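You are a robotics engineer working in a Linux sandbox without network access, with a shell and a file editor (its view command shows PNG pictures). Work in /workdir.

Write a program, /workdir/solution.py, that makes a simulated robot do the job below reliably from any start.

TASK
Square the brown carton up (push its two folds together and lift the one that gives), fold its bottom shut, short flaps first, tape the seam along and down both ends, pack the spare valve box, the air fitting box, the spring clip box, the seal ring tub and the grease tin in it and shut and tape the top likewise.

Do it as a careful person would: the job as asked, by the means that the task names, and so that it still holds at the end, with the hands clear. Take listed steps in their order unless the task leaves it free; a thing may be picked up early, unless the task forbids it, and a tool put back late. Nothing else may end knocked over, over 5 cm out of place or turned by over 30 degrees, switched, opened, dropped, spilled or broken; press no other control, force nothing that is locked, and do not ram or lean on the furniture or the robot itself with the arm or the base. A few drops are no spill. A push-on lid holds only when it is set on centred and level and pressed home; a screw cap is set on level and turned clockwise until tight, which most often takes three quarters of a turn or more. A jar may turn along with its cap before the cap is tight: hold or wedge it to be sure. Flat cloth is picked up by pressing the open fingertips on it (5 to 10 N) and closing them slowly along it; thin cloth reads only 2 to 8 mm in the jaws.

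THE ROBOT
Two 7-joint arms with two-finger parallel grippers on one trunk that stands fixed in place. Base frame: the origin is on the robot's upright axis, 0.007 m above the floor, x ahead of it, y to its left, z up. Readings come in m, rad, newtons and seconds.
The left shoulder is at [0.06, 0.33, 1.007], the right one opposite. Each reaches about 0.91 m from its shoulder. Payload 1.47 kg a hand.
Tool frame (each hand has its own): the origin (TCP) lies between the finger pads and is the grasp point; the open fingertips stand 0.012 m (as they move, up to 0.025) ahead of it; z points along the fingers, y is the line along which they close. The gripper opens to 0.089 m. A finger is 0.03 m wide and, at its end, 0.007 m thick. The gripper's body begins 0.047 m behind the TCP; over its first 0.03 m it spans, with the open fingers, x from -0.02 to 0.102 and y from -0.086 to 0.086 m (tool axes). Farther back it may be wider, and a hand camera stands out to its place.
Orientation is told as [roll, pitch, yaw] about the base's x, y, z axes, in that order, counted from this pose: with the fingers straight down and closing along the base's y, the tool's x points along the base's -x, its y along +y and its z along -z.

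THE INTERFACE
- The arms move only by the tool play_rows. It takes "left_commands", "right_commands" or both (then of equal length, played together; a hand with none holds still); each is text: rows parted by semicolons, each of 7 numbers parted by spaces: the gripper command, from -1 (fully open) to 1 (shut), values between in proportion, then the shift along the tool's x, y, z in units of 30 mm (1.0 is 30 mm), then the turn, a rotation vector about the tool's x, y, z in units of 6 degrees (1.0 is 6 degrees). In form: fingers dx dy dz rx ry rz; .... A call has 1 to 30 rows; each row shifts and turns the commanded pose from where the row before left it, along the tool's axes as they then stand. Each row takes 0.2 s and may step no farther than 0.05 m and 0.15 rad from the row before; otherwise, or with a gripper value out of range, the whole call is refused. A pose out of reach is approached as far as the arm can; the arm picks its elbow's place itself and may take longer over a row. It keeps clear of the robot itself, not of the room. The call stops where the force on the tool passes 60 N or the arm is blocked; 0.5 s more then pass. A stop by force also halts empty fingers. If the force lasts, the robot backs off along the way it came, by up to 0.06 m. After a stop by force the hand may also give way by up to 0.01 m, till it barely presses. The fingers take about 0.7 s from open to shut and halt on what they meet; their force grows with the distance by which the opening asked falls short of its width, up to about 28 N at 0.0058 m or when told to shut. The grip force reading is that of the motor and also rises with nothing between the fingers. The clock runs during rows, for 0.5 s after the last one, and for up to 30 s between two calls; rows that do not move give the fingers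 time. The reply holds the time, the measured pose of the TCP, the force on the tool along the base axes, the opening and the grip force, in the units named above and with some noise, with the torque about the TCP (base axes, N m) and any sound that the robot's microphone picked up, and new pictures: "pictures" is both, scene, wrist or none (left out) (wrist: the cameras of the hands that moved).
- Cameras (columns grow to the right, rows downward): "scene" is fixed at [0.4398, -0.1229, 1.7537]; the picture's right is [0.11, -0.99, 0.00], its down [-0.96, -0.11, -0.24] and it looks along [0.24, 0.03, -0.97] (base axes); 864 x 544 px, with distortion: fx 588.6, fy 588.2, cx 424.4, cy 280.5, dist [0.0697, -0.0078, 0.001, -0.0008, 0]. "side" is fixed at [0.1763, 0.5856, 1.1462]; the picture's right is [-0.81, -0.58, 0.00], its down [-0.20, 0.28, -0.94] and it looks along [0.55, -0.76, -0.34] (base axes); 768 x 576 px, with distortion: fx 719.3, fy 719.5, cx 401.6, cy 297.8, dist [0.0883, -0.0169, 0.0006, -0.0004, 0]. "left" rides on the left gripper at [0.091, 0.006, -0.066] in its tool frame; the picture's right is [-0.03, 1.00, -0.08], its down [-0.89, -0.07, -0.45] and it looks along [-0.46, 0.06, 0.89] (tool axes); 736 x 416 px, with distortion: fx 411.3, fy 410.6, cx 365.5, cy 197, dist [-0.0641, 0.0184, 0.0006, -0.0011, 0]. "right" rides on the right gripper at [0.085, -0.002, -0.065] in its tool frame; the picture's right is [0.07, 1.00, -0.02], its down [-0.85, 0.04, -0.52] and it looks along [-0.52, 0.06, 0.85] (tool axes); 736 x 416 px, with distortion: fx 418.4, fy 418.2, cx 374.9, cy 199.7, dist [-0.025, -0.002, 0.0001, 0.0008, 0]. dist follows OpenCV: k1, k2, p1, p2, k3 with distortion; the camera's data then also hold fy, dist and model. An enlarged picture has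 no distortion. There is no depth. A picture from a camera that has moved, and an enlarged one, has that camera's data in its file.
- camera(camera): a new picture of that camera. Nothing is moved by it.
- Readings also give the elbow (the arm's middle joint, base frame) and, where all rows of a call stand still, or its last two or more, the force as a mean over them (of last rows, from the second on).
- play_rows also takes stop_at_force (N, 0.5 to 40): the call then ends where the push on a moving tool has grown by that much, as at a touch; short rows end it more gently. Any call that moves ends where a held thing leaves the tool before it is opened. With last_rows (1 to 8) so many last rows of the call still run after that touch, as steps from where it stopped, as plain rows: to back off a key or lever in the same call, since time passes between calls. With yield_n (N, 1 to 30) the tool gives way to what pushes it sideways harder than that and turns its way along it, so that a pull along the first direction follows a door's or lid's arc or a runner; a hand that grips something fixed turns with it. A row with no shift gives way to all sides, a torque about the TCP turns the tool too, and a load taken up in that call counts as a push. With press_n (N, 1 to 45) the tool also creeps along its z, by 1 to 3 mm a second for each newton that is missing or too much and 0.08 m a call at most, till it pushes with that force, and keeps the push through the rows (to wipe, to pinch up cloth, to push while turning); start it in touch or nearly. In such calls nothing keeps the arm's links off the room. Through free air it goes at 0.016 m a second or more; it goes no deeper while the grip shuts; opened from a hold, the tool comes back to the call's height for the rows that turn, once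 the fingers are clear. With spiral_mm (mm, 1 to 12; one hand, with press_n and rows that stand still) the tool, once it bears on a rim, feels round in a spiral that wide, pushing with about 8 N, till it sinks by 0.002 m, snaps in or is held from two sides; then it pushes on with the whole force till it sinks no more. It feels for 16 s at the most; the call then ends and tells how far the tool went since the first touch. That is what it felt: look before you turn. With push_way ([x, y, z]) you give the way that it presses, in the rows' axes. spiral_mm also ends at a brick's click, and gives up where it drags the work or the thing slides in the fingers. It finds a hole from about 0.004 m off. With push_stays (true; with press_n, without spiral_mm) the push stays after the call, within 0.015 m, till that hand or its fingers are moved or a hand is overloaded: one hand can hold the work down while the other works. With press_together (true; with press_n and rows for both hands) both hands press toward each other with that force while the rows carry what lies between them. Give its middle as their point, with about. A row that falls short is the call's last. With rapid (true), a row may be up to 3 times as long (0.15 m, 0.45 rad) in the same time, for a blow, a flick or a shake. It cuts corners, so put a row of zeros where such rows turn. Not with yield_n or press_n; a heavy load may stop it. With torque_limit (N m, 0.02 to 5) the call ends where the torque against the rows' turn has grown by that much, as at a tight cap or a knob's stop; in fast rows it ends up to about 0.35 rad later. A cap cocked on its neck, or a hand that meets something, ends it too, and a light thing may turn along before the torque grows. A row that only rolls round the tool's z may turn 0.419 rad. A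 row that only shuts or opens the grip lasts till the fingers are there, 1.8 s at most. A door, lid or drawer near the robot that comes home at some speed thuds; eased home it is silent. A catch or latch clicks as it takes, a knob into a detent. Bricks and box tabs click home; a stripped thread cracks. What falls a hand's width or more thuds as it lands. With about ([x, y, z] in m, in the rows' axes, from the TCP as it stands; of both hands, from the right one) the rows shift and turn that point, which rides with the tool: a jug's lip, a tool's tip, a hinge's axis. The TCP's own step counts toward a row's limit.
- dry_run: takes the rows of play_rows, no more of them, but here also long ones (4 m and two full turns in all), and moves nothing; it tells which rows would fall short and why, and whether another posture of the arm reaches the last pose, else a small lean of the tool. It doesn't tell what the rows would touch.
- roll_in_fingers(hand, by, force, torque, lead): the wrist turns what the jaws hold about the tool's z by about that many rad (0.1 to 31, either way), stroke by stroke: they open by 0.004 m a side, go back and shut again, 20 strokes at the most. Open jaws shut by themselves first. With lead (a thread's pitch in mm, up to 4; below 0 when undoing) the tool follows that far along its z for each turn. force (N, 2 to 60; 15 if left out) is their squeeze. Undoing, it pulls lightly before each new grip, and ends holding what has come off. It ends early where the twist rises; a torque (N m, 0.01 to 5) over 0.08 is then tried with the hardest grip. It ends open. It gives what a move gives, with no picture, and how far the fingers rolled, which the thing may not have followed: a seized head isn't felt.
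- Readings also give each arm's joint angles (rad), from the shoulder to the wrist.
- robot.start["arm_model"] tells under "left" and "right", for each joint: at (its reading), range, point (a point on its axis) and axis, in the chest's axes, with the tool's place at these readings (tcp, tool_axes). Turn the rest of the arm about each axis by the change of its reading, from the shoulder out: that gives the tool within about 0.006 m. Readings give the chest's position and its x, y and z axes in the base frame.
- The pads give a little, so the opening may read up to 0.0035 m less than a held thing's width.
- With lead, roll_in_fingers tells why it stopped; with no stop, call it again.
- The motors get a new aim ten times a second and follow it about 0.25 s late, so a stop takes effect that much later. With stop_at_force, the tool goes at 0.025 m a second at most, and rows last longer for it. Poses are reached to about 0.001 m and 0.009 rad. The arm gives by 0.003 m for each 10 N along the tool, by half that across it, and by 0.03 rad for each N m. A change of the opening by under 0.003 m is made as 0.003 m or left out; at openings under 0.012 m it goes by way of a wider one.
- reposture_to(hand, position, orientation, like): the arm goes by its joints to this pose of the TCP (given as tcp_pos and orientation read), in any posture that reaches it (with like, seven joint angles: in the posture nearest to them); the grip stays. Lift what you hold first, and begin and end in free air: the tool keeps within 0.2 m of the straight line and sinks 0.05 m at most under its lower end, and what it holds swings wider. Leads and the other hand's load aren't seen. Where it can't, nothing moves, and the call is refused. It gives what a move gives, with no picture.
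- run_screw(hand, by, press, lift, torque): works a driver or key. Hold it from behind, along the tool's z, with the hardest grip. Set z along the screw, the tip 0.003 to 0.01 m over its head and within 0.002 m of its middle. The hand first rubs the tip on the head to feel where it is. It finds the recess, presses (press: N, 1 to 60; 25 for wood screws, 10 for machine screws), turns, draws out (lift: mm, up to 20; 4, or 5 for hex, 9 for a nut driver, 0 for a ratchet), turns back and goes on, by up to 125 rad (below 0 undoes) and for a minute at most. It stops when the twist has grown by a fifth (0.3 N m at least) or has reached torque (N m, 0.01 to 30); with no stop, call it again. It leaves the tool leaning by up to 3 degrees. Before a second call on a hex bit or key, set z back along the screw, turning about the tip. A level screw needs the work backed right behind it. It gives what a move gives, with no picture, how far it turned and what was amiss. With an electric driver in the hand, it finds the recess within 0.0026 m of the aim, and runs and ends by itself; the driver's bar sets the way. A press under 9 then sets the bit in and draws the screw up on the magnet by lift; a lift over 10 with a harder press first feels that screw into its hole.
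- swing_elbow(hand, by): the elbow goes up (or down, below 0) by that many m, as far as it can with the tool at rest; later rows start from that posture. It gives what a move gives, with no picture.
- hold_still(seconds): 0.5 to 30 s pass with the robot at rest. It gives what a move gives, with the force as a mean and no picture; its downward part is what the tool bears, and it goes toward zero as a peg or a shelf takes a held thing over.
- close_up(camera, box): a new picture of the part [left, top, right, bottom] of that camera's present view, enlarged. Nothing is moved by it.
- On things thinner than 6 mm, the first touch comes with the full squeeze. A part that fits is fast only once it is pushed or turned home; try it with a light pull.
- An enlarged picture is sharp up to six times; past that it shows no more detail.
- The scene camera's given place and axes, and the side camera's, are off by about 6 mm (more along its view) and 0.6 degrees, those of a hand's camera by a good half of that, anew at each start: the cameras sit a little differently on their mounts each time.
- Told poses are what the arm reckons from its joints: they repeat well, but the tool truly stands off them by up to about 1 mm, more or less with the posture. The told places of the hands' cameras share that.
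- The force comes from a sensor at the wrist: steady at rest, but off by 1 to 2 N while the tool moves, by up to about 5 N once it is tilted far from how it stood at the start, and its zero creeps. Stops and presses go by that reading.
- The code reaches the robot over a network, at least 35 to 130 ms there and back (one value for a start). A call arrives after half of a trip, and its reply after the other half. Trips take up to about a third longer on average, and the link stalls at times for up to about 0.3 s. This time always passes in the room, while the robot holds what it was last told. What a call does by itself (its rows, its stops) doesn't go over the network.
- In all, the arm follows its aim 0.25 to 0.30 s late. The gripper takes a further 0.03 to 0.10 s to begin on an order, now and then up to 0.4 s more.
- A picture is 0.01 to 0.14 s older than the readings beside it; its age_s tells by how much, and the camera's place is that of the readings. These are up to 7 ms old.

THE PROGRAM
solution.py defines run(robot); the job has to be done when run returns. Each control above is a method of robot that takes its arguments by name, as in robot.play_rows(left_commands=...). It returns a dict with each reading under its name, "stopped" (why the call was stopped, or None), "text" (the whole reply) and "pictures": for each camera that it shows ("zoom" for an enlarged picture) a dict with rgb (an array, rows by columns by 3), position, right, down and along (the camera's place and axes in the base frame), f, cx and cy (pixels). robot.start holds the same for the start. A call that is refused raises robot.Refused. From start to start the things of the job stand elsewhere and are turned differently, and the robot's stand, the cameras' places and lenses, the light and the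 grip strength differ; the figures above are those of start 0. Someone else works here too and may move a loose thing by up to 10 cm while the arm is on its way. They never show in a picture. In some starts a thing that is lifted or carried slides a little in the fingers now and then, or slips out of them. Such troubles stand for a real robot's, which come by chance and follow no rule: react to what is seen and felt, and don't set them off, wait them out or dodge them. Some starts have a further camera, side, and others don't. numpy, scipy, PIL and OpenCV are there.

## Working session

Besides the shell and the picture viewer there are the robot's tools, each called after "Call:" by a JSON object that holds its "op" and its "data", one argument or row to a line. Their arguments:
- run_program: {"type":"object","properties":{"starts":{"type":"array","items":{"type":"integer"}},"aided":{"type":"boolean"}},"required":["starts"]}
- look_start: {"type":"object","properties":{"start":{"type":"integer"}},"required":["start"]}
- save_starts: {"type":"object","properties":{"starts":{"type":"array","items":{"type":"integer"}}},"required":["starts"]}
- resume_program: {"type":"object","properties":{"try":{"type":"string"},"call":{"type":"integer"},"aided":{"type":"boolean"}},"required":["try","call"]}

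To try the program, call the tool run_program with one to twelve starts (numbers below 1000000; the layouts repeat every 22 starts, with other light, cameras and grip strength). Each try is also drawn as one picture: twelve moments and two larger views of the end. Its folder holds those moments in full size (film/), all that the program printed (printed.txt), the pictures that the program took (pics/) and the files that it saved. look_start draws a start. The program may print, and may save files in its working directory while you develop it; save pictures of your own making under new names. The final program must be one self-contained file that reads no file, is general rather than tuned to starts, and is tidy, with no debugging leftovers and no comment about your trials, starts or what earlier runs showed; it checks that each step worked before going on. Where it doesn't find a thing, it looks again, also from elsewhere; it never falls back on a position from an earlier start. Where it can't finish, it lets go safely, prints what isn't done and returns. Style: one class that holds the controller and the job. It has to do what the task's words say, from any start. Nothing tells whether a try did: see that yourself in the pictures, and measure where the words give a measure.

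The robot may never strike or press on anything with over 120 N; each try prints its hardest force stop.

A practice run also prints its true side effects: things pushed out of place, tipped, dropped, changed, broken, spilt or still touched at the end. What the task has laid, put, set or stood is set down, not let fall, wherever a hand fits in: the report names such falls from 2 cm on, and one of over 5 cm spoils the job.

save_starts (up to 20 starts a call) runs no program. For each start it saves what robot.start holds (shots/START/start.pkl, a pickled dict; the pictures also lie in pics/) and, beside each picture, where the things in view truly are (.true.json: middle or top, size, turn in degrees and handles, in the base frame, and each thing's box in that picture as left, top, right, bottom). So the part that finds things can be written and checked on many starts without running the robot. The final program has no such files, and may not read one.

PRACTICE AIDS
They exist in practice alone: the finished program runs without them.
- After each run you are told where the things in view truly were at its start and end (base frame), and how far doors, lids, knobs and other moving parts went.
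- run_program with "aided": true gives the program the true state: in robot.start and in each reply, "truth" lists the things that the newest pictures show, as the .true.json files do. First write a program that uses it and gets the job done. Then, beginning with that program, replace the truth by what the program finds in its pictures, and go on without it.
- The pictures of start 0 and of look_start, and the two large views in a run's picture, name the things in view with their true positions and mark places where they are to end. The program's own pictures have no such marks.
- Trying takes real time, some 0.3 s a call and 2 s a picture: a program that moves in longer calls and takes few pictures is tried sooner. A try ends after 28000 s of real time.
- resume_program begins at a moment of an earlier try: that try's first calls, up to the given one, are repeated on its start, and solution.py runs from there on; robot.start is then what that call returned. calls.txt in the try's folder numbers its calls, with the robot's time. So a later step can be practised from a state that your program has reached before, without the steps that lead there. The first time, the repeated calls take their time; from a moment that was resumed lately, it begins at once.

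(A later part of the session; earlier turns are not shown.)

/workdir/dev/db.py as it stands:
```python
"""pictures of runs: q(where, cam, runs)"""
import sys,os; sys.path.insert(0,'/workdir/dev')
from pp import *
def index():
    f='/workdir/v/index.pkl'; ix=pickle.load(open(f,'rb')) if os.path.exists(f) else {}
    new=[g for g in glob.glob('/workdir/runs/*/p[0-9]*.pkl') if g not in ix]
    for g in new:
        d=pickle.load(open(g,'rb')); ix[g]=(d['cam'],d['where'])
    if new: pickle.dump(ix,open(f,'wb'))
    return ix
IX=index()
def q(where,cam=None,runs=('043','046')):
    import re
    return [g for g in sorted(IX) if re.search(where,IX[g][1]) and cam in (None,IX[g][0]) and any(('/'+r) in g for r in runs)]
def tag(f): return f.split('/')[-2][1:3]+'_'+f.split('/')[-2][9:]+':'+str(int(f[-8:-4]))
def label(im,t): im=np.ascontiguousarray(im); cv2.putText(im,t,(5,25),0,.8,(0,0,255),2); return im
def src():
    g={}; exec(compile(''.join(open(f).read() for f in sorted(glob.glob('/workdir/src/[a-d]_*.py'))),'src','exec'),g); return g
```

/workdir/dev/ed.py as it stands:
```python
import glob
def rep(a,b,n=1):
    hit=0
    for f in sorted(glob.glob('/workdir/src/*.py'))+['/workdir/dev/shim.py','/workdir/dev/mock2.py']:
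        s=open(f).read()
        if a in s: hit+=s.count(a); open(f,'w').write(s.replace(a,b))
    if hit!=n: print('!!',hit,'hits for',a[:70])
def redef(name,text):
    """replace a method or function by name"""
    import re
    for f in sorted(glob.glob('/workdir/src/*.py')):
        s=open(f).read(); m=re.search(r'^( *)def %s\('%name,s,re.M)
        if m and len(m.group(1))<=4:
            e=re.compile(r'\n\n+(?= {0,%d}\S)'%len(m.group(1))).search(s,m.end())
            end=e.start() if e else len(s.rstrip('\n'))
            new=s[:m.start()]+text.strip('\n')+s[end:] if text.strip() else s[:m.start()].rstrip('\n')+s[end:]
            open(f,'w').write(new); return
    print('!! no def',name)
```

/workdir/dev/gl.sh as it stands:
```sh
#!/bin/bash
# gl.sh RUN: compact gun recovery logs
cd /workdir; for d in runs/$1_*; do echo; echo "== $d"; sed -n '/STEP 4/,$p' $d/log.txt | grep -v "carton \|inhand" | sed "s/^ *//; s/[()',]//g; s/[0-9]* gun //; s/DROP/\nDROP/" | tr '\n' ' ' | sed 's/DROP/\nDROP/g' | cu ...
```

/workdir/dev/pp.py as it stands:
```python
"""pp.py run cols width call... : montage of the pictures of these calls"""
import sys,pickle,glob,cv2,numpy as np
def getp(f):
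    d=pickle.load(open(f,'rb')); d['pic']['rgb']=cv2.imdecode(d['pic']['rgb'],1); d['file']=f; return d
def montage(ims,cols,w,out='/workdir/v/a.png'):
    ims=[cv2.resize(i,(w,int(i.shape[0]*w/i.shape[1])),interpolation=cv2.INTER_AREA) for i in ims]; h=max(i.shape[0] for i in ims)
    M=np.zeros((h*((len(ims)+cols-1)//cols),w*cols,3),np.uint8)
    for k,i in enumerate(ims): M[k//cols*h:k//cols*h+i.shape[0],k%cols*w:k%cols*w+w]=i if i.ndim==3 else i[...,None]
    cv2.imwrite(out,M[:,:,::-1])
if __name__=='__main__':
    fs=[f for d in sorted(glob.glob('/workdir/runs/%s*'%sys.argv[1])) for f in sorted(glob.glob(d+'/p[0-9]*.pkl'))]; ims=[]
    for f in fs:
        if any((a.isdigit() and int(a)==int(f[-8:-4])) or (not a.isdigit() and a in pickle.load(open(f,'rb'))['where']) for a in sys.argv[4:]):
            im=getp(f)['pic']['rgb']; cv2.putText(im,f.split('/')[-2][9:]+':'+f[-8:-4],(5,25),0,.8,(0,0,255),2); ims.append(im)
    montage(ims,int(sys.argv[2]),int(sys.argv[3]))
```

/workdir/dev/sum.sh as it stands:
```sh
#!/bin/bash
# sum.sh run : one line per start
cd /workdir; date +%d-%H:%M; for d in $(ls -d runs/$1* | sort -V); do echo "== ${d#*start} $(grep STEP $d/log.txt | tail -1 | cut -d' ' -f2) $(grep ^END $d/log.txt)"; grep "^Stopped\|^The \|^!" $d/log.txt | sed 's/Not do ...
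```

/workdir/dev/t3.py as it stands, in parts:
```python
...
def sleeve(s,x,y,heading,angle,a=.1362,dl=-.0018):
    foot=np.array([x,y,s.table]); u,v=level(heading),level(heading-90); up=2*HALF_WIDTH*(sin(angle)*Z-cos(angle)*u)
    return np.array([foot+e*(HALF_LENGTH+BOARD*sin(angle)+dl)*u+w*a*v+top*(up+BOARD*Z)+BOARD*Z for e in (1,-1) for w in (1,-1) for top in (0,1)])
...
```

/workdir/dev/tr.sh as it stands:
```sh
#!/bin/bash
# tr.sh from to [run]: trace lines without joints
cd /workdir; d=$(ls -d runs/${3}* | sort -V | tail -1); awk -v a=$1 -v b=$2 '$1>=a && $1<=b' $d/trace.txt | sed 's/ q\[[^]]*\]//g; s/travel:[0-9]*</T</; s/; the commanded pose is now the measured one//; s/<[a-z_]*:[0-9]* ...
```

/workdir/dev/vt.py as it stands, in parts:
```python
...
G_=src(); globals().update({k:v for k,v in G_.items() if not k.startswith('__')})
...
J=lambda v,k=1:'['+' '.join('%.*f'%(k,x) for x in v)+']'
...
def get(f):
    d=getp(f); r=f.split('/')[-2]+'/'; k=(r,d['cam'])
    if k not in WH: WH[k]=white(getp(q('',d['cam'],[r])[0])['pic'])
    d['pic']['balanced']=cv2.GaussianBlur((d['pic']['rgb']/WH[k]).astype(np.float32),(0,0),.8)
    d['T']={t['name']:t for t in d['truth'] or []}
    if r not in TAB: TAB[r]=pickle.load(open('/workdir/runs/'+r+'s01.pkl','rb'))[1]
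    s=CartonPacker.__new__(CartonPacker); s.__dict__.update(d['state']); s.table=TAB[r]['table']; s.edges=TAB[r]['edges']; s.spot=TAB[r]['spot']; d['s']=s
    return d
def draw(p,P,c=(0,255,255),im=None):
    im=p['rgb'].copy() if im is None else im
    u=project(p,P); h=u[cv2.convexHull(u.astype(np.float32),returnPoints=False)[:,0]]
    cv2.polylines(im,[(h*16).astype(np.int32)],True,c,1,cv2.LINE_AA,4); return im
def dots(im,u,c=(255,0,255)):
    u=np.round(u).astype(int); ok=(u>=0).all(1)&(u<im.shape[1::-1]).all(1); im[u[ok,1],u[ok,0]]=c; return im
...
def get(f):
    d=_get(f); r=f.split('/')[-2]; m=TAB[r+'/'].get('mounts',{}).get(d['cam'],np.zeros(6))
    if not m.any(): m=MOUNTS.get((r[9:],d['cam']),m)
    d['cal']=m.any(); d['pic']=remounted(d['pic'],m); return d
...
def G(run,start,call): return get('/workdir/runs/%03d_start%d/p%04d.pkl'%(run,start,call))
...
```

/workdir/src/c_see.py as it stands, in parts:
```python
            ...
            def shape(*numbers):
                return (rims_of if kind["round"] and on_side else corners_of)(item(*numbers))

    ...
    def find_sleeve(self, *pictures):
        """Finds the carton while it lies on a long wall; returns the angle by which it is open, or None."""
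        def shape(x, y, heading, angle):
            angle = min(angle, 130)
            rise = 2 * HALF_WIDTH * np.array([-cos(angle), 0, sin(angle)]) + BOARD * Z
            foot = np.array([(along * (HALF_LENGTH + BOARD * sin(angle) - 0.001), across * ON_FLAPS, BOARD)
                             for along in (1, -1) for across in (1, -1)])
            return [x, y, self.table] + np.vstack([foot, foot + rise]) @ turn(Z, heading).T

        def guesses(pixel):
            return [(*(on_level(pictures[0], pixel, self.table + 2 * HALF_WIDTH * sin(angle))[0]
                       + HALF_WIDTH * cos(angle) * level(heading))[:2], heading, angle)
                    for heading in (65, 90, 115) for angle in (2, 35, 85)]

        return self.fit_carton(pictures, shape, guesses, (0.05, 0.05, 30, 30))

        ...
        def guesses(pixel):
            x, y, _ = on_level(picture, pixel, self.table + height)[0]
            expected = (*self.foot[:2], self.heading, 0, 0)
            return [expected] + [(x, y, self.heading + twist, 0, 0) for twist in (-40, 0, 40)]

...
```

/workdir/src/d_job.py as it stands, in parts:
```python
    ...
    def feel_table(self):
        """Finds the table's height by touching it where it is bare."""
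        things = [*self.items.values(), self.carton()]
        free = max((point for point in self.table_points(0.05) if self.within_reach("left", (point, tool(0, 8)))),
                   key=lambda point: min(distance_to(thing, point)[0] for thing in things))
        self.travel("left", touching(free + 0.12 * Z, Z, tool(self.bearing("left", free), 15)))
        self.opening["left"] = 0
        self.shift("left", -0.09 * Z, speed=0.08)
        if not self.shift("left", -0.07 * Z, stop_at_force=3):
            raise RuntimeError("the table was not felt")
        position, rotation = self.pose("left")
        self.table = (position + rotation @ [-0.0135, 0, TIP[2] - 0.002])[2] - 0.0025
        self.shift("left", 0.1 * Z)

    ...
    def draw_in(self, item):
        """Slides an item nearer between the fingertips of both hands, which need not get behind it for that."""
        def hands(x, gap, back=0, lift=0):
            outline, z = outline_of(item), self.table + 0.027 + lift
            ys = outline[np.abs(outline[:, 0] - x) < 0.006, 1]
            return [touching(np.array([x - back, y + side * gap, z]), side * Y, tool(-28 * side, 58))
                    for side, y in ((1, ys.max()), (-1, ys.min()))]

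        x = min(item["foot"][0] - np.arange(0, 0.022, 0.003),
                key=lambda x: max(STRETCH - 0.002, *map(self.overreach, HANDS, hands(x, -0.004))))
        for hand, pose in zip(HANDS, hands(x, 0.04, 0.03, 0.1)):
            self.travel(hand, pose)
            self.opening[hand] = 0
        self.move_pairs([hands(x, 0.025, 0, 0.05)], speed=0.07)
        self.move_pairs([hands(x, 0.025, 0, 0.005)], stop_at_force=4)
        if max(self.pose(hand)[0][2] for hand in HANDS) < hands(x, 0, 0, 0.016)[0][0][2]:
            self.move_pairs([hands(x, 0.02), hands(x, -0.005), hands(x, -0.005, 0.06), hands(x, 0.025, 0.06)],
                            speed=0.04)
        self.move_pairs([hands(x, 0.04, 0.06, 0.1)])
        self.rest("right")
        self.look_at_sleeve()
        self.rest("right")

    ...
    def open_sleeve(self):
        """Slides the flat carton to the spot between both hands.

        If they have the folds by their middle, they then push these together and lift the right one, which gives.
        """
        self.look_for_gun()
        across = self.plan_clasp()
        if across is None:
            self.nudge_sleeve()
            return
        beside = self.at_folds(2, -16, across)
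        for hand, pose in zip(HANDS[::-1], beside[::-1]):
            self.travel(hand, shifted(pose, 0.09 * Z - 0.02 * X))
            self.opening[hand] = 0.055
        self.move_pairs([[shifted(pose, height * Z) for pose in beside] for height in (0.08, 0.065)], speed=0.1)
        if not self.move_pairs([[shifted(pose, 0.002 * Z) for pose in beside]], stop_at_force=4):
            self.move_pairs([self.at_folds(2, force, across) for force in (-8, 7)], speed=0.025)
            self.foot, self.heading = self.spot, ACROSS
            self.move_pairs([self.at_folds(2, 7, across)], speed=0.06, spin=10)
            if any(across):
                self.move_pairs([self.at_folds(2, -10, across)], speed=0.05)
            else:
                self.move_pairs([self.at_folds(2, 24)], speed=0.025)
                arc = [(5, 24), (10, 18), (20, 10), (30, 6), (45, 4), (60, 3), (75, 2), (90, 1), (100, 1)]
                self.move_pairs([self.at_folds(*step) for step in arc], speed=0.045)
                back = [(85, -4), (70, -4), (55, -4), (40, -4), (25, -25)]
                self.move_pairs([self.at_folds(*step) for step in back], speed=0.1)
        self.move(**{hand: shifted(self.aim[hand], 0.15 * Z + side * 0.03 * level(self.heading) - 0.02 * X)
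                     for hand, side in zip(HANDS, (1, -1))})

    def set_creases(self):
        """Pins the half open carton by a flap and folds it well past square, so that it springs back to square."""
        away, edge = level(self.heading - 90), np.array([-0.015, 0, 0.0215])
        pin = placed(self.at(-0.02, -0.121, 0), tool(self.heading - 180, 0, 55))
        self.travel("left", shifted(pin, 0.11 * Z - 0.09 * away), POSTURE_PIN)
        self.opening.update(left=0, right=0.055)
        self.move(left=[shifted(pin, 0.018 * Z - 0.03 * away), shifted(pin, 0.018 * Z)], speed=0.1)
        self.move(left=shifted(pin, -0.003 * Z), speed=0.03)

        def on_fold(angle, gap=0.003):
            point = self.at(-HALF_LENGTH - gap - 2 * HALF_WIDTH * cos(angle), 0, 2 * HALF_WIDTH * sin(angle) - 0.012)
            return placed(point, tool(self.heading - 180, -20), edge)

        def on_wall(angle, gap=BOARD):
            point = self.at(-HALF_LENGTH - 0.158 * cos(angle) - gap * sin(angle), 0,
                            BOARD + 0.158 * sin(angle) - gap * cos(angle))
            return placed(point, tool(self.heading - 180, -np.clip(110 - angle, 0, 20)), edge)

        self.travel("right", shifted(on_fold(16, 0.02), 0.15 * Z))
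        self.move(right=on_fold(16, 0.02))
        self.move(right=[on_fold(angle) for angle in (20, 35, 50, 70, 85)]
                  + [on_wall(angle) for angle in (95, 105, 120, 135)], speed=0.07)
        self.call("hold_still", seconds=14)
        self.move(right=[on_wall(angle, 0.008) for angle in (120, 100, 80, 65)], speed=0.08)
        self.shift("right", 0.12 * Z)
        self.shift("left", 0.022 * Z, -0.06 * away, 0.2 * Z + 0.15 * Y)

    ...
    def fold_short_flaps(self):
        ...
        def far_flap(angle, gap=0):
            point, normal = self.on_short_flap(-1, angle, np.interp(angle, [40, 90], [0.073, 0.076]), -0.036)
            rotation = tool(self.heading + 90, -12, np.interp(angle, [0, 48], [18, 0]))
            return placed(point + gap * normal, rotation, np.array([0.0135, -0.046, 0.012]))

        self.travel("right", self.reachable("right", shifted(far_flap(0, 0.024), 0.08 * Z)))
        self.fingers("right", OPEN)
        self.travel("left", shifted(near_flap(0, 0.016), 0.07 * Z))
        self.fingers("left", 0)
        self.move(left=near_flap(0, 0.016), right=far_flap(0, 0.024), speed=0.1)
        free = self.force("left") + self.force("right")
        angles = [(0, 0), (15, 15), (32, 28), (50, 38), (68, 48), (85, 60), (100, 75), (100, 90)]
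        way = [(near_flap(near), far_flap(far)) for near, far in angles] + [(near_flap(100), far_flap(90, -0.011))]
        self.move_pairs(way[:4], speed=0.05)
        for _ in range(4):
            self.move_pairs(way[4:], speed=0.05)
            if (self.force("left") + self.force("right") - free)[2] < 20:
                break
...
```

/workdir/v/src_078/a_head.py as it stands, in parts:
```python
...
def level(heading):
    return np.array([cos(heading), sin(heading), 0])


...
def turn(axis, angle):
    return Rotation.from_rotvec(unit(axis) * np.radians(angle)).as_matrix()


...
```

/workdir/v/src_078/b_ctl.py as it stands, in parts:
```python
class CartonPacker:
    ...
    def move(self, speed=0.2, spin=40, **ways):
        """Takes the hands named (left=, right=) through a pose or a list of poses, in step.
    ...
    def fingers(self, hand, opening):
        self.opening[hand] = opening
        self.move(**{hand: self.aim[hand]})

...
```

```bash
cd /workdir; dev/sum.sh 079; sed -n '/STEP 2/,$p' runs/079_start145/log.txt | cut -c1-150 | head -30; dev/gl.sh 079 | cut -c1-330
```

```text
05-06:19
== 139 4 
! 77 the fingers do not get round the spare valve box pick:1175<put_aside:1116<rearrange:1090
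! 225 a thing lies where the fingers cannot get at it hooking:575<drag_gun:1629<fetch_gun:1643
! 239 a thing lies where the fingers cannot get at it hooking:575<drag_gun:1629<fetch_gun:1643
! 253 a thing lies where the fingers cannot get at it hooking:575<drag_gun:1629<fetch_gun:1643
! 267 a thing lies where the fingers cannot get at it hooking:575<drag_gun:1629<fetch_gun:1643
! 281 a thing lies where the fingers cannot get at it hooking:575<drag_gun:1629<fetch_gun:1643
! 295 a thing lies where the fingers cannot get at it hooking:575<drag_gun:1629<fetch_gun:1643
Stopped: a thing lies where the fingers cannot get at it. 
== 140 4 
! 80 an item was not felt between the fingers grip:1194<pick:1176<put_aside:1116
== 145 2 
! 183 the carton was not found as it should be overlook_carton:893<look_at_sleeve:898<square_up:1235
! 196 the carton was not found as it should be overlook_carton:893<look_at_sleeve:898<square_up:1235
! 209 the carton was not found as it should be overlook_carton:893<look_at_sleeve:898<square_up:1235
! 222 the carton was not found as it should be overlook_carton:893<look_at_sleeve:898<square_up:1235
Stopped: the carton was not found as it should be. 
== 146 4 
! 285 something is in the fingers' way drag:585<drag_gun:1629<fetch_gun:1643
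! 311 something is in the fingers' way drag:585<drag_gun:1629<fetch_gun:1643
! 324 something is in the fingers' way drag:585<drag_gun:1629<fetch_gun:1643
! 337 something is in the fingers' way drag:585<drag_gun:1629<fetch_gun:1643
! 350 something is in the fingers' way drag:585<drag_gun:1629<fetch_gun:1643
! 427 something is in the fingers' way drag:585<drag_gun:1629<fetch_gun:1643
Stopped: something is in the fingers' way. 
== 225 4 
! 662 the carton has to be turned to bring its far end within reach lay_strip:1734<lay:2005<lay:2010
! 683 the right arm does not reach [ 0.852 -0.186  1.014] inverse:430<travel:538<turn_shut:1407
! 691 the right arm does not reach [ 0.852 -0.185  1.014] inverse:430<travel:538<turn_shut:1407
! 699 the right arm does not reach [ 0.852 -0.186  1.014] inverse:430<travel:538<turn_shut:1407
! 707 the right arm does not reach [ 0.852 -0.186  1.014] inverse:430<travel:538<turn_shut:1407
! 715 the right arm does not reach [ 0.851 -0.186  1.014] inverse:430<travel:538<turn_shut:1407
Stopped: the right arm does not reach [ 0.851 -0.186  1.014]. 
== 247 4 
! 66 what the left hand held has slipped out pick:1177<put_aside:1116<rearrange:1090
! 466 something is in the fingers' way drag:585<drag_gun:1629<fetch_gun:1659
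! 484 the right arm does not reach [ 0.999 -0.308  0.916] inverse:430<travel:538<drag:581
! 500 the right arm does not reach [ 1.001 -0.305  0.916] inverse:430<travel:538<drag:581
! 516 the right arm does not reach [ 1.    -0.304  0.916] inverse:430<travel:538<drag:581
! 532 the right arm does not reach [ 1.    -0.306  0.916] inverse:430<travel:538<drag:581
! 551 something is in the fingers' way drag:585<drag_gun:1629<fetch_gun:1643
Stopped: something is in the fingers' way. 
STEP 2 stand_bottom_up call 99 t 158
  102 sleeve 1.4 [646 -268] 92.4 share 0.89 {}
  104 gun ('[659 -685]', -28, 1)
  118 sleeve -0.8 [623 -86] 89.1 share 0.89 {}
  120 gun ('[659 -686]', -27, 1)
  137 sleeve 35.0 [626 -84] 89.7 share 0.73 {}
  154 sleeve 73.1 [624 -25] 90.3 share 0.90 {}
  175 sleeve None [624 -25] 90.3 share 0.26 {}
  178 sleeve None [624 -25] 90.3 share 0.16 {}
  181 sleeve None [624 -25] 90.3 share 0.25 {}
  183 sleeve None [624 -25] 90.3 share 0.22 {}
! 183 the carton was not found as it should be overlook_carton:893<look_at_sleeve:898<square_up:1235
  188 sleeve None [624 -25] 90.3 share 0.24 {}
  191 sleeve None [624 -25] 90.3 share 0.07 {}
  194 sleeve None [624 -25] 90.3 share 0.23 {}
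  196 sleeve None [624 -25] 90.3 share 0.22 {}
! 196 the carton was not found as it should be overlook_carton:893<look_at_sleeve:898<square_up:1235
  201 sleeve None [624 -25] 90.3 share 0.24 {}
  204 sleeve None [624 -25] 90.3 share 0.07 {}
  207 sleeve None [624 -25] 90.3 share 0.26 {}
  209 sleeve None [624 -25] 90.3 share 0.22 {}
! 209 the carton was not found as it should be overlook_carton:893<look_at_sleeve:898<square_up:1235
  214 sleeve None [624 -25] 90.3 share 0.24 {}
  217 sleeve None [624 -25] 90.3 share 0.16 {}
  220 sleeve None [624 -25] 90.3 share 0.27 {}
  222 sleeve None [624 -25] 90.3 share 0.22 {}
! 222 the carton was not found as it should be overlook_carton:893<look_at_sleeve:898<square_up:1235
Stopped: the carton was not found as it should be. Not done: square the carton up; fold the bottom shut; tape the bottom; stand it upright; pack the i

== runs/079_start139
STEP 4 tape_seam call 193 t 369 [754 -629] 1 1 [754 -630] 0 1 207  
DROP 0.77 None None None None None None None None None None 225 FETCH ! 225 a thing lies where the fingers cannot get at it hooking:575<drag_gun:1629<fetch_gun:1643 None None None None None None None None None None 239 FETCH ! 239 a thing lies where the fingers cannot get at it hooking:575<drag_gun:1629<fetch_gun:1643 None None 

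== runs/079_start140
STEP 4 tape_seam call 208 t 368 [762 -550] 55 1 213 PULL [732 -534] 17 1 [734 -534] 16 1 236  
DROP 0.78 [783 -215] -129 1 245 FETCH [741 -310] -124 1 257 FETCH [700 -399] -129 1 269 FETCH [612 -517] -51 1 [614 -518] -50 1 291  
DROP 0.74 None None None None None None None None None None 309 FETCH None None None None None None None None None None 329 FETCH [673 -510] -161 1 342 FETCH [611 -516] -82 1 [613 -518] -82 1 364  
DROP 0.66 None None None None None None None None None None 382 FETCH None None None None None None None None None None 409 FETCH [662 -513] -141 1 422 FETCH [611 -514] -61 1 [612 -518] -61 1 444  
DROP 0.71 [840 -310] -103 -1 454 FETCH [767 -385] -100 -1 468 FETCH [712 -465] -102 -1 482 FETCH [611 -514] -55 -1 495 FETCH [615 -516] -5 -1 508 ROLL [621 -477] -5 1 [622 -479] -5 1 530  
DROP 0.7 [765 -410] -171 -1 539 FETCH [611 -512] -95 -1 552 FETCH [611 -514] -6 -1 565 ROLL [616 -476] -5 1 [617 -477] -5 1 624 tape True [0.17 0.27 0.37 0.43 0.49 0.50 0.55 0.51 0.45 0.39 0.39 0.29] 628 tape True [0.96 0.91 0.89] 631 tape True [0.19 0.18 0.18] 

== runs/079_start145

== runs/079_start146
STEP 4 tape_seam call 210 t 389 [641 -663] -42 1 [641 -665] -42 1 224  
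DROP 0.75 [705 -278] -157 1 234 FETCH [663 -379] -157 1 248 FETCH [499 -612] -50 1 [498 -614] -50 1 271  
DROP 0.78 [783 -214] -129 1 281 FETCH ! 285 something is in the fingers way drag:585<drag_gun:1629<fetch_gun:1643 [783 -215] -129 1 294 FETCH [720 -283] -142 1 307 FETCH ! 311 something is in the fingers way drag:585<drag_gun:1629<fetch_gun:1643 [720 -283] -142 1 320 FETCH ! 324 something is in the fingers way drag:585<drag_gun:
DROP 0.79 [770 -237] -129 1 423 FETCH ! 427 something is in the fingers way drag:585<drag_gun:1629<fetch_gun:1643 Stopped: something is in the fingers way. Not done: tape the bottom; stand it upright; pack the items; fold the top shut; tape the top; put the tapeback 

== runs/079_start225
STEP 4 tape_seam call 167 t 318 [765 -587] 32 1 [764 -590] 32 1 181  
DROP 0.66 [829 -345] -156 -1 191 FETCH [801 -420] -121 -1 203 FETCH [755 -505] -117 -1 218 FETCH [709 -591] -115 -1 233 FETCH [635 -661] -115 -1 248 FETCH [635 -570] -72 -1 261 FETCH [636 -570] -10 -1 274 ROLL [642 -538] -8 1 [642 -538] -7 1 296  
DROP 0.67 [800 -255] 169 1 305 FETCH [767 -333] -161 1 324 FETCH [638 -568] -85 1 [636 -567] -85 1 346  
DROP 0.8 None [826 -451] 155 -1 358 FETCH [798 -532] -178 -1 370 FETCH [752 -591] -140 -1 382 FETCH [670 -647] -136 -1 397 FETCH [642 -574] -110 -1 410 FETCH [634 -568] -65 -1 423 FETCH [635 -570] -10 -1 436 ROLL [640 -538] -8 1 [639 -538] -8 1 458  
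DROP 0.76 None [927 -390] 168 1 469 FETCH [856 -465] 164 1 481 FETCH [802 -533] -169 1 493 FETCH [716 -586] -174 1 505 FETCH [635 -573] -106 1 [634 -570] -105 1 527  
DROP 0.7 [934 -277] -130 -1 537 FETCH [883 -362] -128 -1 551 FETCH [821 -439] -120 -1 565 FETCH [763 -514] -115 -1 580 FETCH [708 -588] -113 -1 595 FETCH [639 -663] -114 -1 610 FETCH [636 -569] -72 -1 623 FETCH [636 -570] -10 -1 636 ROLL [640 -538] -8 1 [641 -538] -7 1 679 tape True [0.18 0.30 0.46 0.57 1.37 0.93 0.92 1.16 0.55 

== runs/079_start247
STEP 4 tape_seam call 179 t 332 [764 -588] 32 1 [764 -588] 31 1 193  
DROP 0.76 [855 -212] -160 1 202 FETCH [810 -306] -162 1 214 FETCH [636 -571] -84 1 [636 -571] -84 1 236  
DROP 0.75 [900 -307] -140 -1 246 FETCH [851 -392] -131 -1 260 FETCH [792 -474] -123 -1 274 FETCH [727 -550] -123 -1 289 FETCH [672 -631] -115 -1 304 FETCH [642 -574] -107 -1 317 FETCH [636 -566] -65 -1 330 FETCH [634 -563] -10 -1 343 ROLL [644 -531] -10 1 [643 -532] -10 1 365  
DROP 0.76 None None None None None None None None [923 -307] 6 1 None [807 -380] 139 1 392 FETCH [793 -465] 163 1 405 FETCH [632 -574] 78 1 418 FETCH [634 -571] 20 1 [631 -572] 19 1 440  
DROP 0.72 None None None None None None None None [899 -262] 21 -1 457 FETCH ! 466 something is in the fingers way drag:585<drag_gun:1629<fetch_gun:1659 None None None None None [972 -311] -10 1 483 PULL ! 484 the right arm does not reach [ 0.999 -0.308  0.916] inverse:430<travel:538<drag:581 None None None None None [974 -305] 
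```

```bash
cd /workdir && dev/tr.sh 137 175 079_start145 | cut -c1-175; python3 dev/pp.py 079_start145 3 560 135 137 152 154 173 175
```

```text
137 234 look_at_sleeve:899 left
138 238 T l p[396 -102 884] F[-0.2 0.6 -0.1] o88.8/0 
139 242 set_creases:1319 l p[484 -103 792] F[0.7 0.6 -0.8] o0.0/23 
140 243 set_creases:1320 l p[486 -106 784] F[-1.6 1.6 20.1] o0.0/23 
141 245 T l p[486 -107 784] F[-1.6 2.2 20.2] o0.0/22 r p[624 -409 960] F[-0.1 -0.9 -0.2] o88.8/0 
142 246 set_creases:1332 l p[487 -107 783] F[-0.5 1.5 19.3] o0.0/23 r p[623 -408 810] F[0.0 -0.4 -0.4] o54.7/0 
143 253 set_creases:1333 l p[487 -107 783] F[-0.5 1.1 19.5] o0.0/23 r p[625 -132 916] F[-0.1 -0.7 0.7] o54.7/0 
144 254 set_creases:1333 l p[487 -107 783] F[-0.5 1.7 19.7] o0.0/22 r p[625 -111 900] F[0.4 -1.3 0.7] o54.7/0 
145 269 set_creases:1335 l p[487 -107 783] F[0.3 0.6 19.0] o0.0/22 
146 272 set_creases:1336 l p[487 -107 783] F[0.1 0.9 19.1] o0.0/23 r p[624 -300 918] F[-0.1 -0.6 -0.3] o54.7/0 
147 274 set_creases:1337 l p[487 -107 783] F[0.6 0.3 18.8] o0.0/23 r p[625 -299 1039] F[0.0 -0.6 -0.6] o54.7/0 
148 276 set_creases:1338 l p[423 47 993] F[0.3 1.0 -0.3] o0.0/23 
149 280 T l p[520 240 1270] F[0.1 0.2 -0.1] o0.0/22 
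150 282 T r p[574 -124 1280] F[-0.4 -0.4 0.0] o54.7/0 
151 284 fingers:532 r p[574 -124 1281] F[-0.2 -0.6 0.1] o88.8/0 
152 284 look_at_sleeve:898 right
153 285 fingers:532 l p[520 240 1270] F[0.2 0.3 -0.9] o88.8/0 
154 285 look_at_sleeve:899 left
155 289 T l p[393 -46 884] F[0.7 0.9 -0.6] o88.8/0 
156 291 set_creases:1319 l p[485 -46 793] F[1.1 0.5 1.2] o7.1/27 
157 292 set_creases:1320 l p[486 -50 783] F[-1.4 3.3 21.7] o7.6/28 
158 295 T l p[486 -50 783] F[-0.3 2.2 21.1] o7.6/28 r p[626 -349 960] F[-0.1 -0.6 -0.3] o88.8/0 
159 297 set_creases:1332 l p[486 -50 783] F[-0.3 2.1 21.1] o7.6/29 r p[626 -350 811] F[-0.1 -0.5 -0.3] o54.7/0 
160 304 set_creases:1333 l p[486 -50 783] F[-0.1 1.8 20.7] o7.6/28 r p[626 -74 916] F[0.0 0.0 0.1] o54.7/0 
161 305 set_creases:1333 l p[486 -50 783] F[-0.3 2.0 20.8] o7.6/27 r p[626 -52 899] F[-0.1 -0.1 0.0] o54.7/0 
162 320 set_creases:1335 l p[486 -50 783] F[-0.5 2.3 20.8] o7.6/28 
163 323 set_creases:1336 l p[486 -50 783] F[-0.6 2.8 20.8] o7.6/28 r p[626 -242 919] F[-0.4 -0.5 -0.2] o54.7/0 
164 325 set_creases:1337 l p[486 -50 783] F[-0.5 2.4 21.0] o7.6/28 r p[627 -241 1039] F[-0.1 -0.4 -0.3] o54.7/0 
165 328 set_creases:1338 l p[423 104 992] F[0.3 0.4 -1.0] o3.7/26 
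166 REFUSED it found no way there; nothing moved [0.23756042605935468, -0.39903911573006434, 0.017725586668155824, 1.8258669118921358, -0.16469698318955306, 1.0905953528894368
167 330 T l p[442 174 853] F[-0.1 -0.6 0.7] o7.1/28 
168 332 T l p[516 222 967] F[0.7 0.5 -0.4] o3.9/26 
169 334 T l p[524 235 1251] F[-0.9 1.0 2.1] o0.0/22 stopped (left hand): the held thing left the tool
170 335 T l p[520 240 1270] F[0.5 0.4 -0.4] o0.0/23 heard: thud, thud
171 337 T r p[575 -125 1280] F[-0.3 -0.6 0.3] o54.7/0 
172 338 fingers:532 r p[575 -125 1280] F[-0.3 -0.5 0.2] o88.8/0 
173 338 look_at_sleeve:898 right
174 340 fingers:532 l p[520 240 1270] F[0.5 0.0 -0.9] o88.8/0 
175 340 look_at_sleeve:899 left
```

View /workdir/v/a.png

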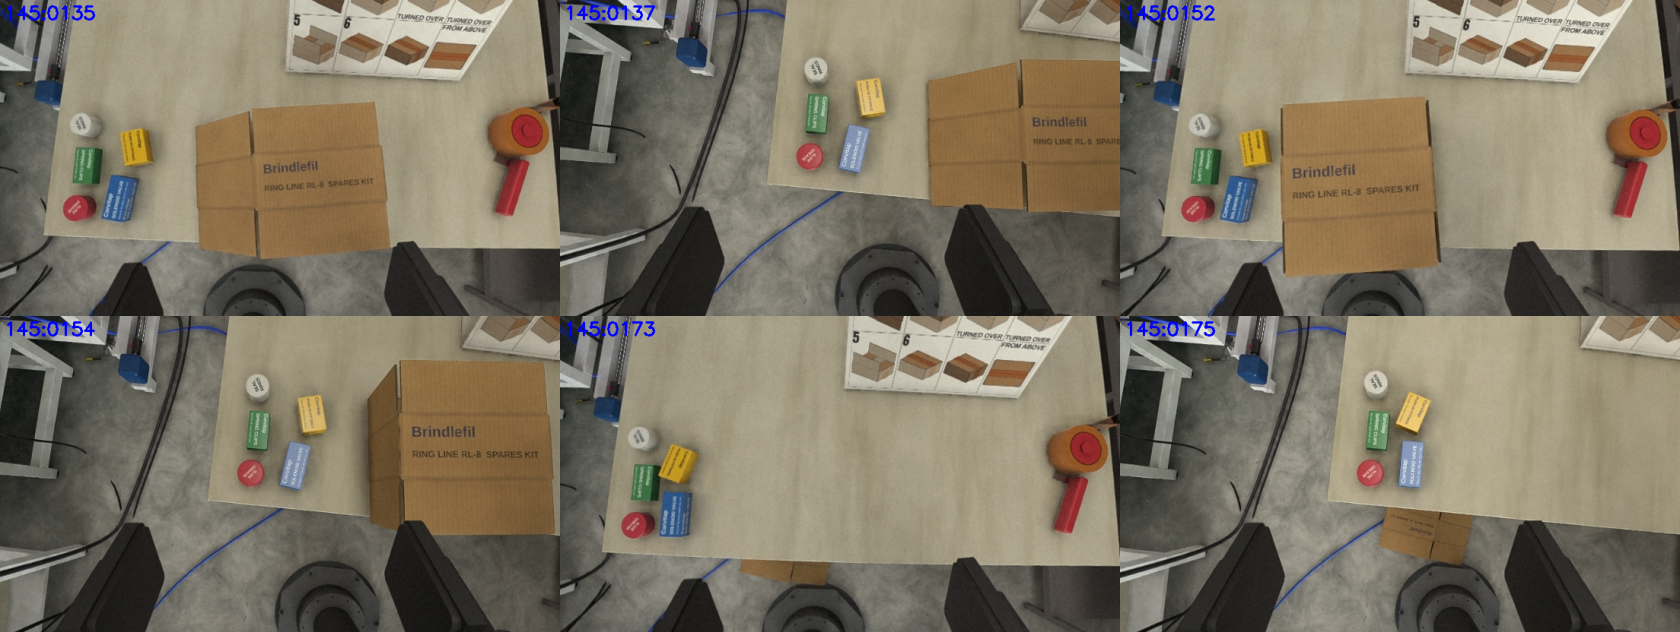

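```bash
cd /workdir && cat > dev/t46.py <<'E'
from vt import *
A,B=G(79,145,152),G(79,145,154); s=A['s']; P=[A['pic'],B['pic']]
f0,h0=s.foot.copy(),s.heading
print(f0,h0)
fs=G_['fit_shape']; ims=[]
def spy(sights,shape,guesses,spread):
    for g in list(guesses)+[(*f0[:2],h0,90)]:
        n,sh=fs(sights,shape,[g],spread); sh2=fs(sights[::-1],shape,[g],spread)[1]
        print(J(np.array(g)*[1e3,1e3,1,1]),'->',J(n*[1e3,1e3,1,1]),'%.2f %.2f'%(sh,sh2))
    r=fs(sights,shape,guesses,spread)
    for p,o in sights: ims.append(dots(draw(p,shape(*n),(0,255,0),draw(p,shape(*r[0]))),o))
    return r
G_['fit_shape']=spy
print(s.find_sleeve(*P)); montage(ims,2,736)
E
python3 dev/t46.py
```

```text
[ 0.63 -0.08  0.76] 89.69158783048073
[654.7 21.8 65.0 2.0] -> [624.2 -24.9 90.3 73.1] 0.90 0.55
[647.9 -2.4 65.0 35.0] -> [624.2 -24.9 90.3 73.1] 0.90 0.55
[621.4 -66.9 65.0 85.0] -> [623.2 -81.4 90.5 92.9] 0.67 0.63
[618.8 29.7 90.0 2.0] -> [624.2 -24.9 90.3 73.1] 0.90 0.55
[618.5 4.1 90.0 35.0] -> [624.2 -24.9 90.3 73.1] 0.90 0.55
[618.3 -66.2 90.0 85.0] -> [623.2 -81.4 90.5 92.9] 0.67 0.63
[582.9 21.8 115.0 2.0] -> [624.2 -24.9 90.3 73.1] 0.90 0.55
[589.1 -2.4 115.0 35.0] -> [624.2 -24.9 90.3 73.1] 0.90 0.55
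[615.2 -66.9 115.0 85.0] -> [623.2 -81.4 90.5 92.9] 0.67 0.63
[626.1 -83.7 89.7 90.0] -> [623.2 -81.4 90.5 92.9] 0.67 0.63
73.0637305670236
```

View /workdir/v/a.png

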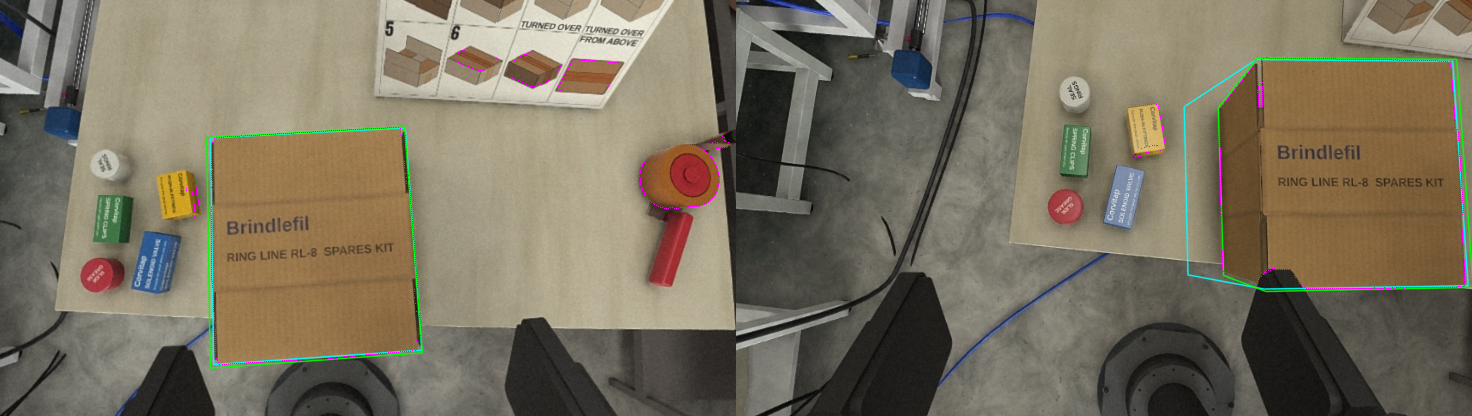

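```bash
cd /workdir && nproc && cat > dev/t47.py <<'E'
from vt import *
from multiprocessing import Pool
cv2.setNumThreads(1)
R=['0%d'%n for n in (52,60,62,63,66,67,73,77,78,79)]
L=q('look_at_sleeve','left',R); pairs=[]
for f in L:
    n=int(f[-8:-4]); g=[x for x in (f[:-8]+'%04d.pkl'%(n-k) for k in (1,2)) if x in IX and IX[x][0]=='right']
    if g: pairs.append((g[0],f))
fs=G_['fit_shape']
def job(pr):
    A,B=get(pr[0]),get(pr[1]); s=A['s']; P=[A['pic'],B['pic']]; out=[]
    def spy(sights,shape,guesses,spread):
        if len(sights)<2: return guesses[0],0
        for mode in (0,1):
            sh=shape if mode==0 else (lambda x,y,h,a,lift: shape(x,y,h,a)+lift*Z)
            res=[]
            for g in guesses:
                g=list(g)+[0]*mode; sp=list(spread)+[0.004]*mode
                n,a=fs(sights,sh,[g],sp); b=fs(sights[::-1],sh,[g],sp)[1]; res.append((a+b,n))
            res.sort(key=lambda r:-r[0]); alt=[r for r in res if abs(r[1][3]-res[0][1][3])>8]
            out.append((res[0][1],res[0][0],res[0][0]-alt[0][0] if alt else 2,alt[0][1][3] if alt else -1))
        return res[0][1][:4],0
    G_['fit_shape']=spy; s.find_sleeve(*P)
    return tag(pr[0]),s.foot,out
if __name__=='__main__':
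    last={}
    for p in pairs: last.setdefault(p[0][:-9],[]).append(p)
    sel=[p for k,v in last.items() for p in (v[-1:] if '079_start145' not in k and '052_start145' not in k and '052_start147' not in k else v[:5])]
    print(len(pairs),len(sel))
    with Pool(4) as pool: res=pool.map(job,sel)
    pickle.dump(res,open('/workdir/v/sleeve.pkl','wb'))
    res=[r for r in res if r[2]]
    for r in sorted(res,key=lambda r:min(r[2][0][2],r[2][1][2]))[:14]:
        print(r[0],*['| ang %.0f sum %.2f margin %.2f alt %.0f'%(o[0][3],o[1],o[2],o[3]) for o in r[2]],'lift %.1f'%(r[2][1][0][4]*1e3))
    print('lift',np.percentile([r[2][1][0][4]*1e3 for r in res],[0,10,50,90,100]),'dang',np.percentile([r[2][1][0][3]-r[2][0][0][3] for r in res],[0,10,50,90,100]))
E
OMP_NUM_THREADS=1 timeout 560 python3 dev/t47.py
```

```text
2
497 116
52_145:152 | ang 93 sum 1.53 margin 0.06 alt 77 | ang 93 sum 1.74 margin 0.28 alt 69 lift -4.2
52_147:128 | ang 95 sum 1.55 margin 0.12 alt 76 | ang 94 sum 1.69 margin 0.25 alt 69 lift -5.4
77_291:123 | ang 91 sum 1.21 margin 0.14 alt 80 | ang 91 sum 1.27 margin 2.00 alt -1 lift -2.6
79_145:152 | ang 73 sum 1.46 margin 0.16 alt 93 | ang 93 sum 1.73 margin 0.28 alt 68 lift -7.2
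60_159:131 | ang 92 sum 1.29 margin 0.24 alt 69 | ang 93 sum 1.35 margin 0.18 alt 70 lift -5.6
66_181:149 | ang 94 sum 1.55 margin 0.28 alt 69 | ang 94 sum 1.66 margin 0.20 alt 70 lift -5.9
63_170:156 | ang 93 sum 1.59 margin 0.21 alt 83 | ang 93 sum 1.62 margin 2.00 alt -1 lift -0.9
62_167:164 | ang 93 sum 1.56 margin 0.22 alt 67 | ang 94 sum 1.74 margin 0.28 alt 67 lift -6.4
73_213:126 | ang 93 sum 1.53 margin 2.00 alt -1 | ang 93 sum 1.53 margin 0.22 alt 68 lift 0.0
62_171:122 | ang 93 sum 1.53 margin 0.54 alt 65 | ang 93 sum 1.57 margin 0.23 alt 67 lift -1.8
77_237:136 | ang 93 sum 1.33 margin 0.37 alt 67 | ang 93 sum 1.35 margin 0.24 alt 68 lift -2.0
66_189:164 | ang 93 sum 1.39 margin 0.25 alt 77 | ang 93 sum 1.39 margin 0.26 alt 69 lift -3.0
73_215:122 | ang 93 sum 1.61 margin 0.70 alt 65 | ang 93 sum 1.61 margin 0.26 alt 68 lift 0.2
52_149:135 | ang 93 sum 1.30 margin 0.38 alt 67 | ang 93 sum 1.34 margin 2.00 alt -1 lift -2.2
lift [-10.54  -6.88  -2.62  -0.46   5.24] dang [-2.29 -0.31  0.05  1.4  20.08]
```

```bash
cd /workdir && cat > /tmp/e.py <<'E'
import sys; sys.path.insert(0,'/workdir/dev')
from ed import *
rep('''        def shape(x, y, heading, angle):
            angle = min(angle, 130)''','''        def shape(x, y, heading, angle, sag):
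            angle = min(angle, 130)''')
rep('''            return [x, y, self.table] + np.vstack([foot, foot + rise]) @ turn(Z, heading).T''',
    '''            return [x, y, self.table - sag] + np.vstack([foot, foot + rise]) @ turn(Z, heading).T''')
rep('''level(heading))[:2], heading, angle)
''','''level(heading))[:2], heading, angle, 0)
''')
rep('''guesses, (0.05, 0.05, 30, 30))''','''guesses, (0.05, 0.05, 30, 30, 0.004))''')
rep('''        self.opening.update(left=0, right=0.055)
''','''        self.fingers("left", 0)
''')
rep('''        self.move(right=on_fold(16, 0.02))
''','''        self.fingers("right", 0.055)
        self.move(right=on_fold(16, 0.02))
''')
rep('''            self.opening[hand] = 0
''','''            self.fingers(hand, 0)
''',4)
rep('''            self.opening[hand] = 0.055
''','''            self.fingers(hand, 0.055)
''')
rep('''        self.opening["left"] = 0
''','''        self.fingers("left", 0)
''')
E
python3 /tmp/e.py; grep -n 'self.opening\[' src/*.py
dev/tr.sh 281 286 079_start146 | cut -c1-150; dev/tr.sh 307 312 079_start146 | cut -c1-150; python3 dev/pp.py 079_start146 3 560 281 286 287 307 312 313
```

```text
src/b_ctl.py:164:        numbers = [np.clip(1 - 2 * self.opening[hand] / OPEN, -1, 1), *(rotation.T @ (pose[0] - position) / 0.03),
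src/b_ctl.py:176:        self.opening[hand] = opening
src/c_see.py:242:        if camera in HANDS and open_hand and self.opening[camera] < OPEN:
src/d_job.py:227:        self.opening["left"] = max(item["size"][1:]) + 0.016
src/d_job.py:559:        self.opening["right"] = 0
src/d_job.py:648:        self.opening["right"] = opening
src/d_job.py:886:            self.opening["right"] = OPEN
281 502 look_for_gun:919 right
282 504 fingers:532 l p[561 -65 969] F[-2.6 2.5 19.8] o0.0/22 r p[521 -470 1270] F[0.3 0.2 -0.5] o20.5/0 
283 507 T l p[561 -65 969] F[-2.7 2.5 19.9] o0.0/22 r p[804 -186 926] F[0.0 0.0 -0.2] o20.5/0 
284 509 drag:582 l p[561 -65 969] F[-2.9 2.5 20.0] o0.0/22 r p[804 -186 895] F[1.6 -2.4 0.2] o20.0/0 
285 510 drag:583 l p[561 -66 973] F[-2.9 1.6 5.9] o0.0/23 r p[804 -185 893] F[1.1 0.0 0.0] o20.5/0  TOUCH
286 510  scene
307 543 look_for_gun:919 right
308 544 fingers:532 l p[563 -67 970] F[-2.1 1.7 18.7] o0.0/23 r p[520 -469 1270] F[0.3 0.0 -0.4] o20.5/0 
309 546 T l p[564 -67 970] F[-2.2 1.6 18.9] o0.0/23 r p[725 -256 926] F[1.4 -1.0 1.7] o20.0/0 
310 548 drag:582 l p[564 -66 969] F[-1.5 3.4 18.9] o0.0/23 r p[723 -256 894] F[-0.1 -2.1 1.1] o20.5/0 
311 549 drag:583 l p[565 -66 973] F[-2.5 1.9 5.9] o0.0/22 r p[723 -256 893] F[0.5 -0.7 0.1] o20.5/0  TOUCH
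312 549  scene
```

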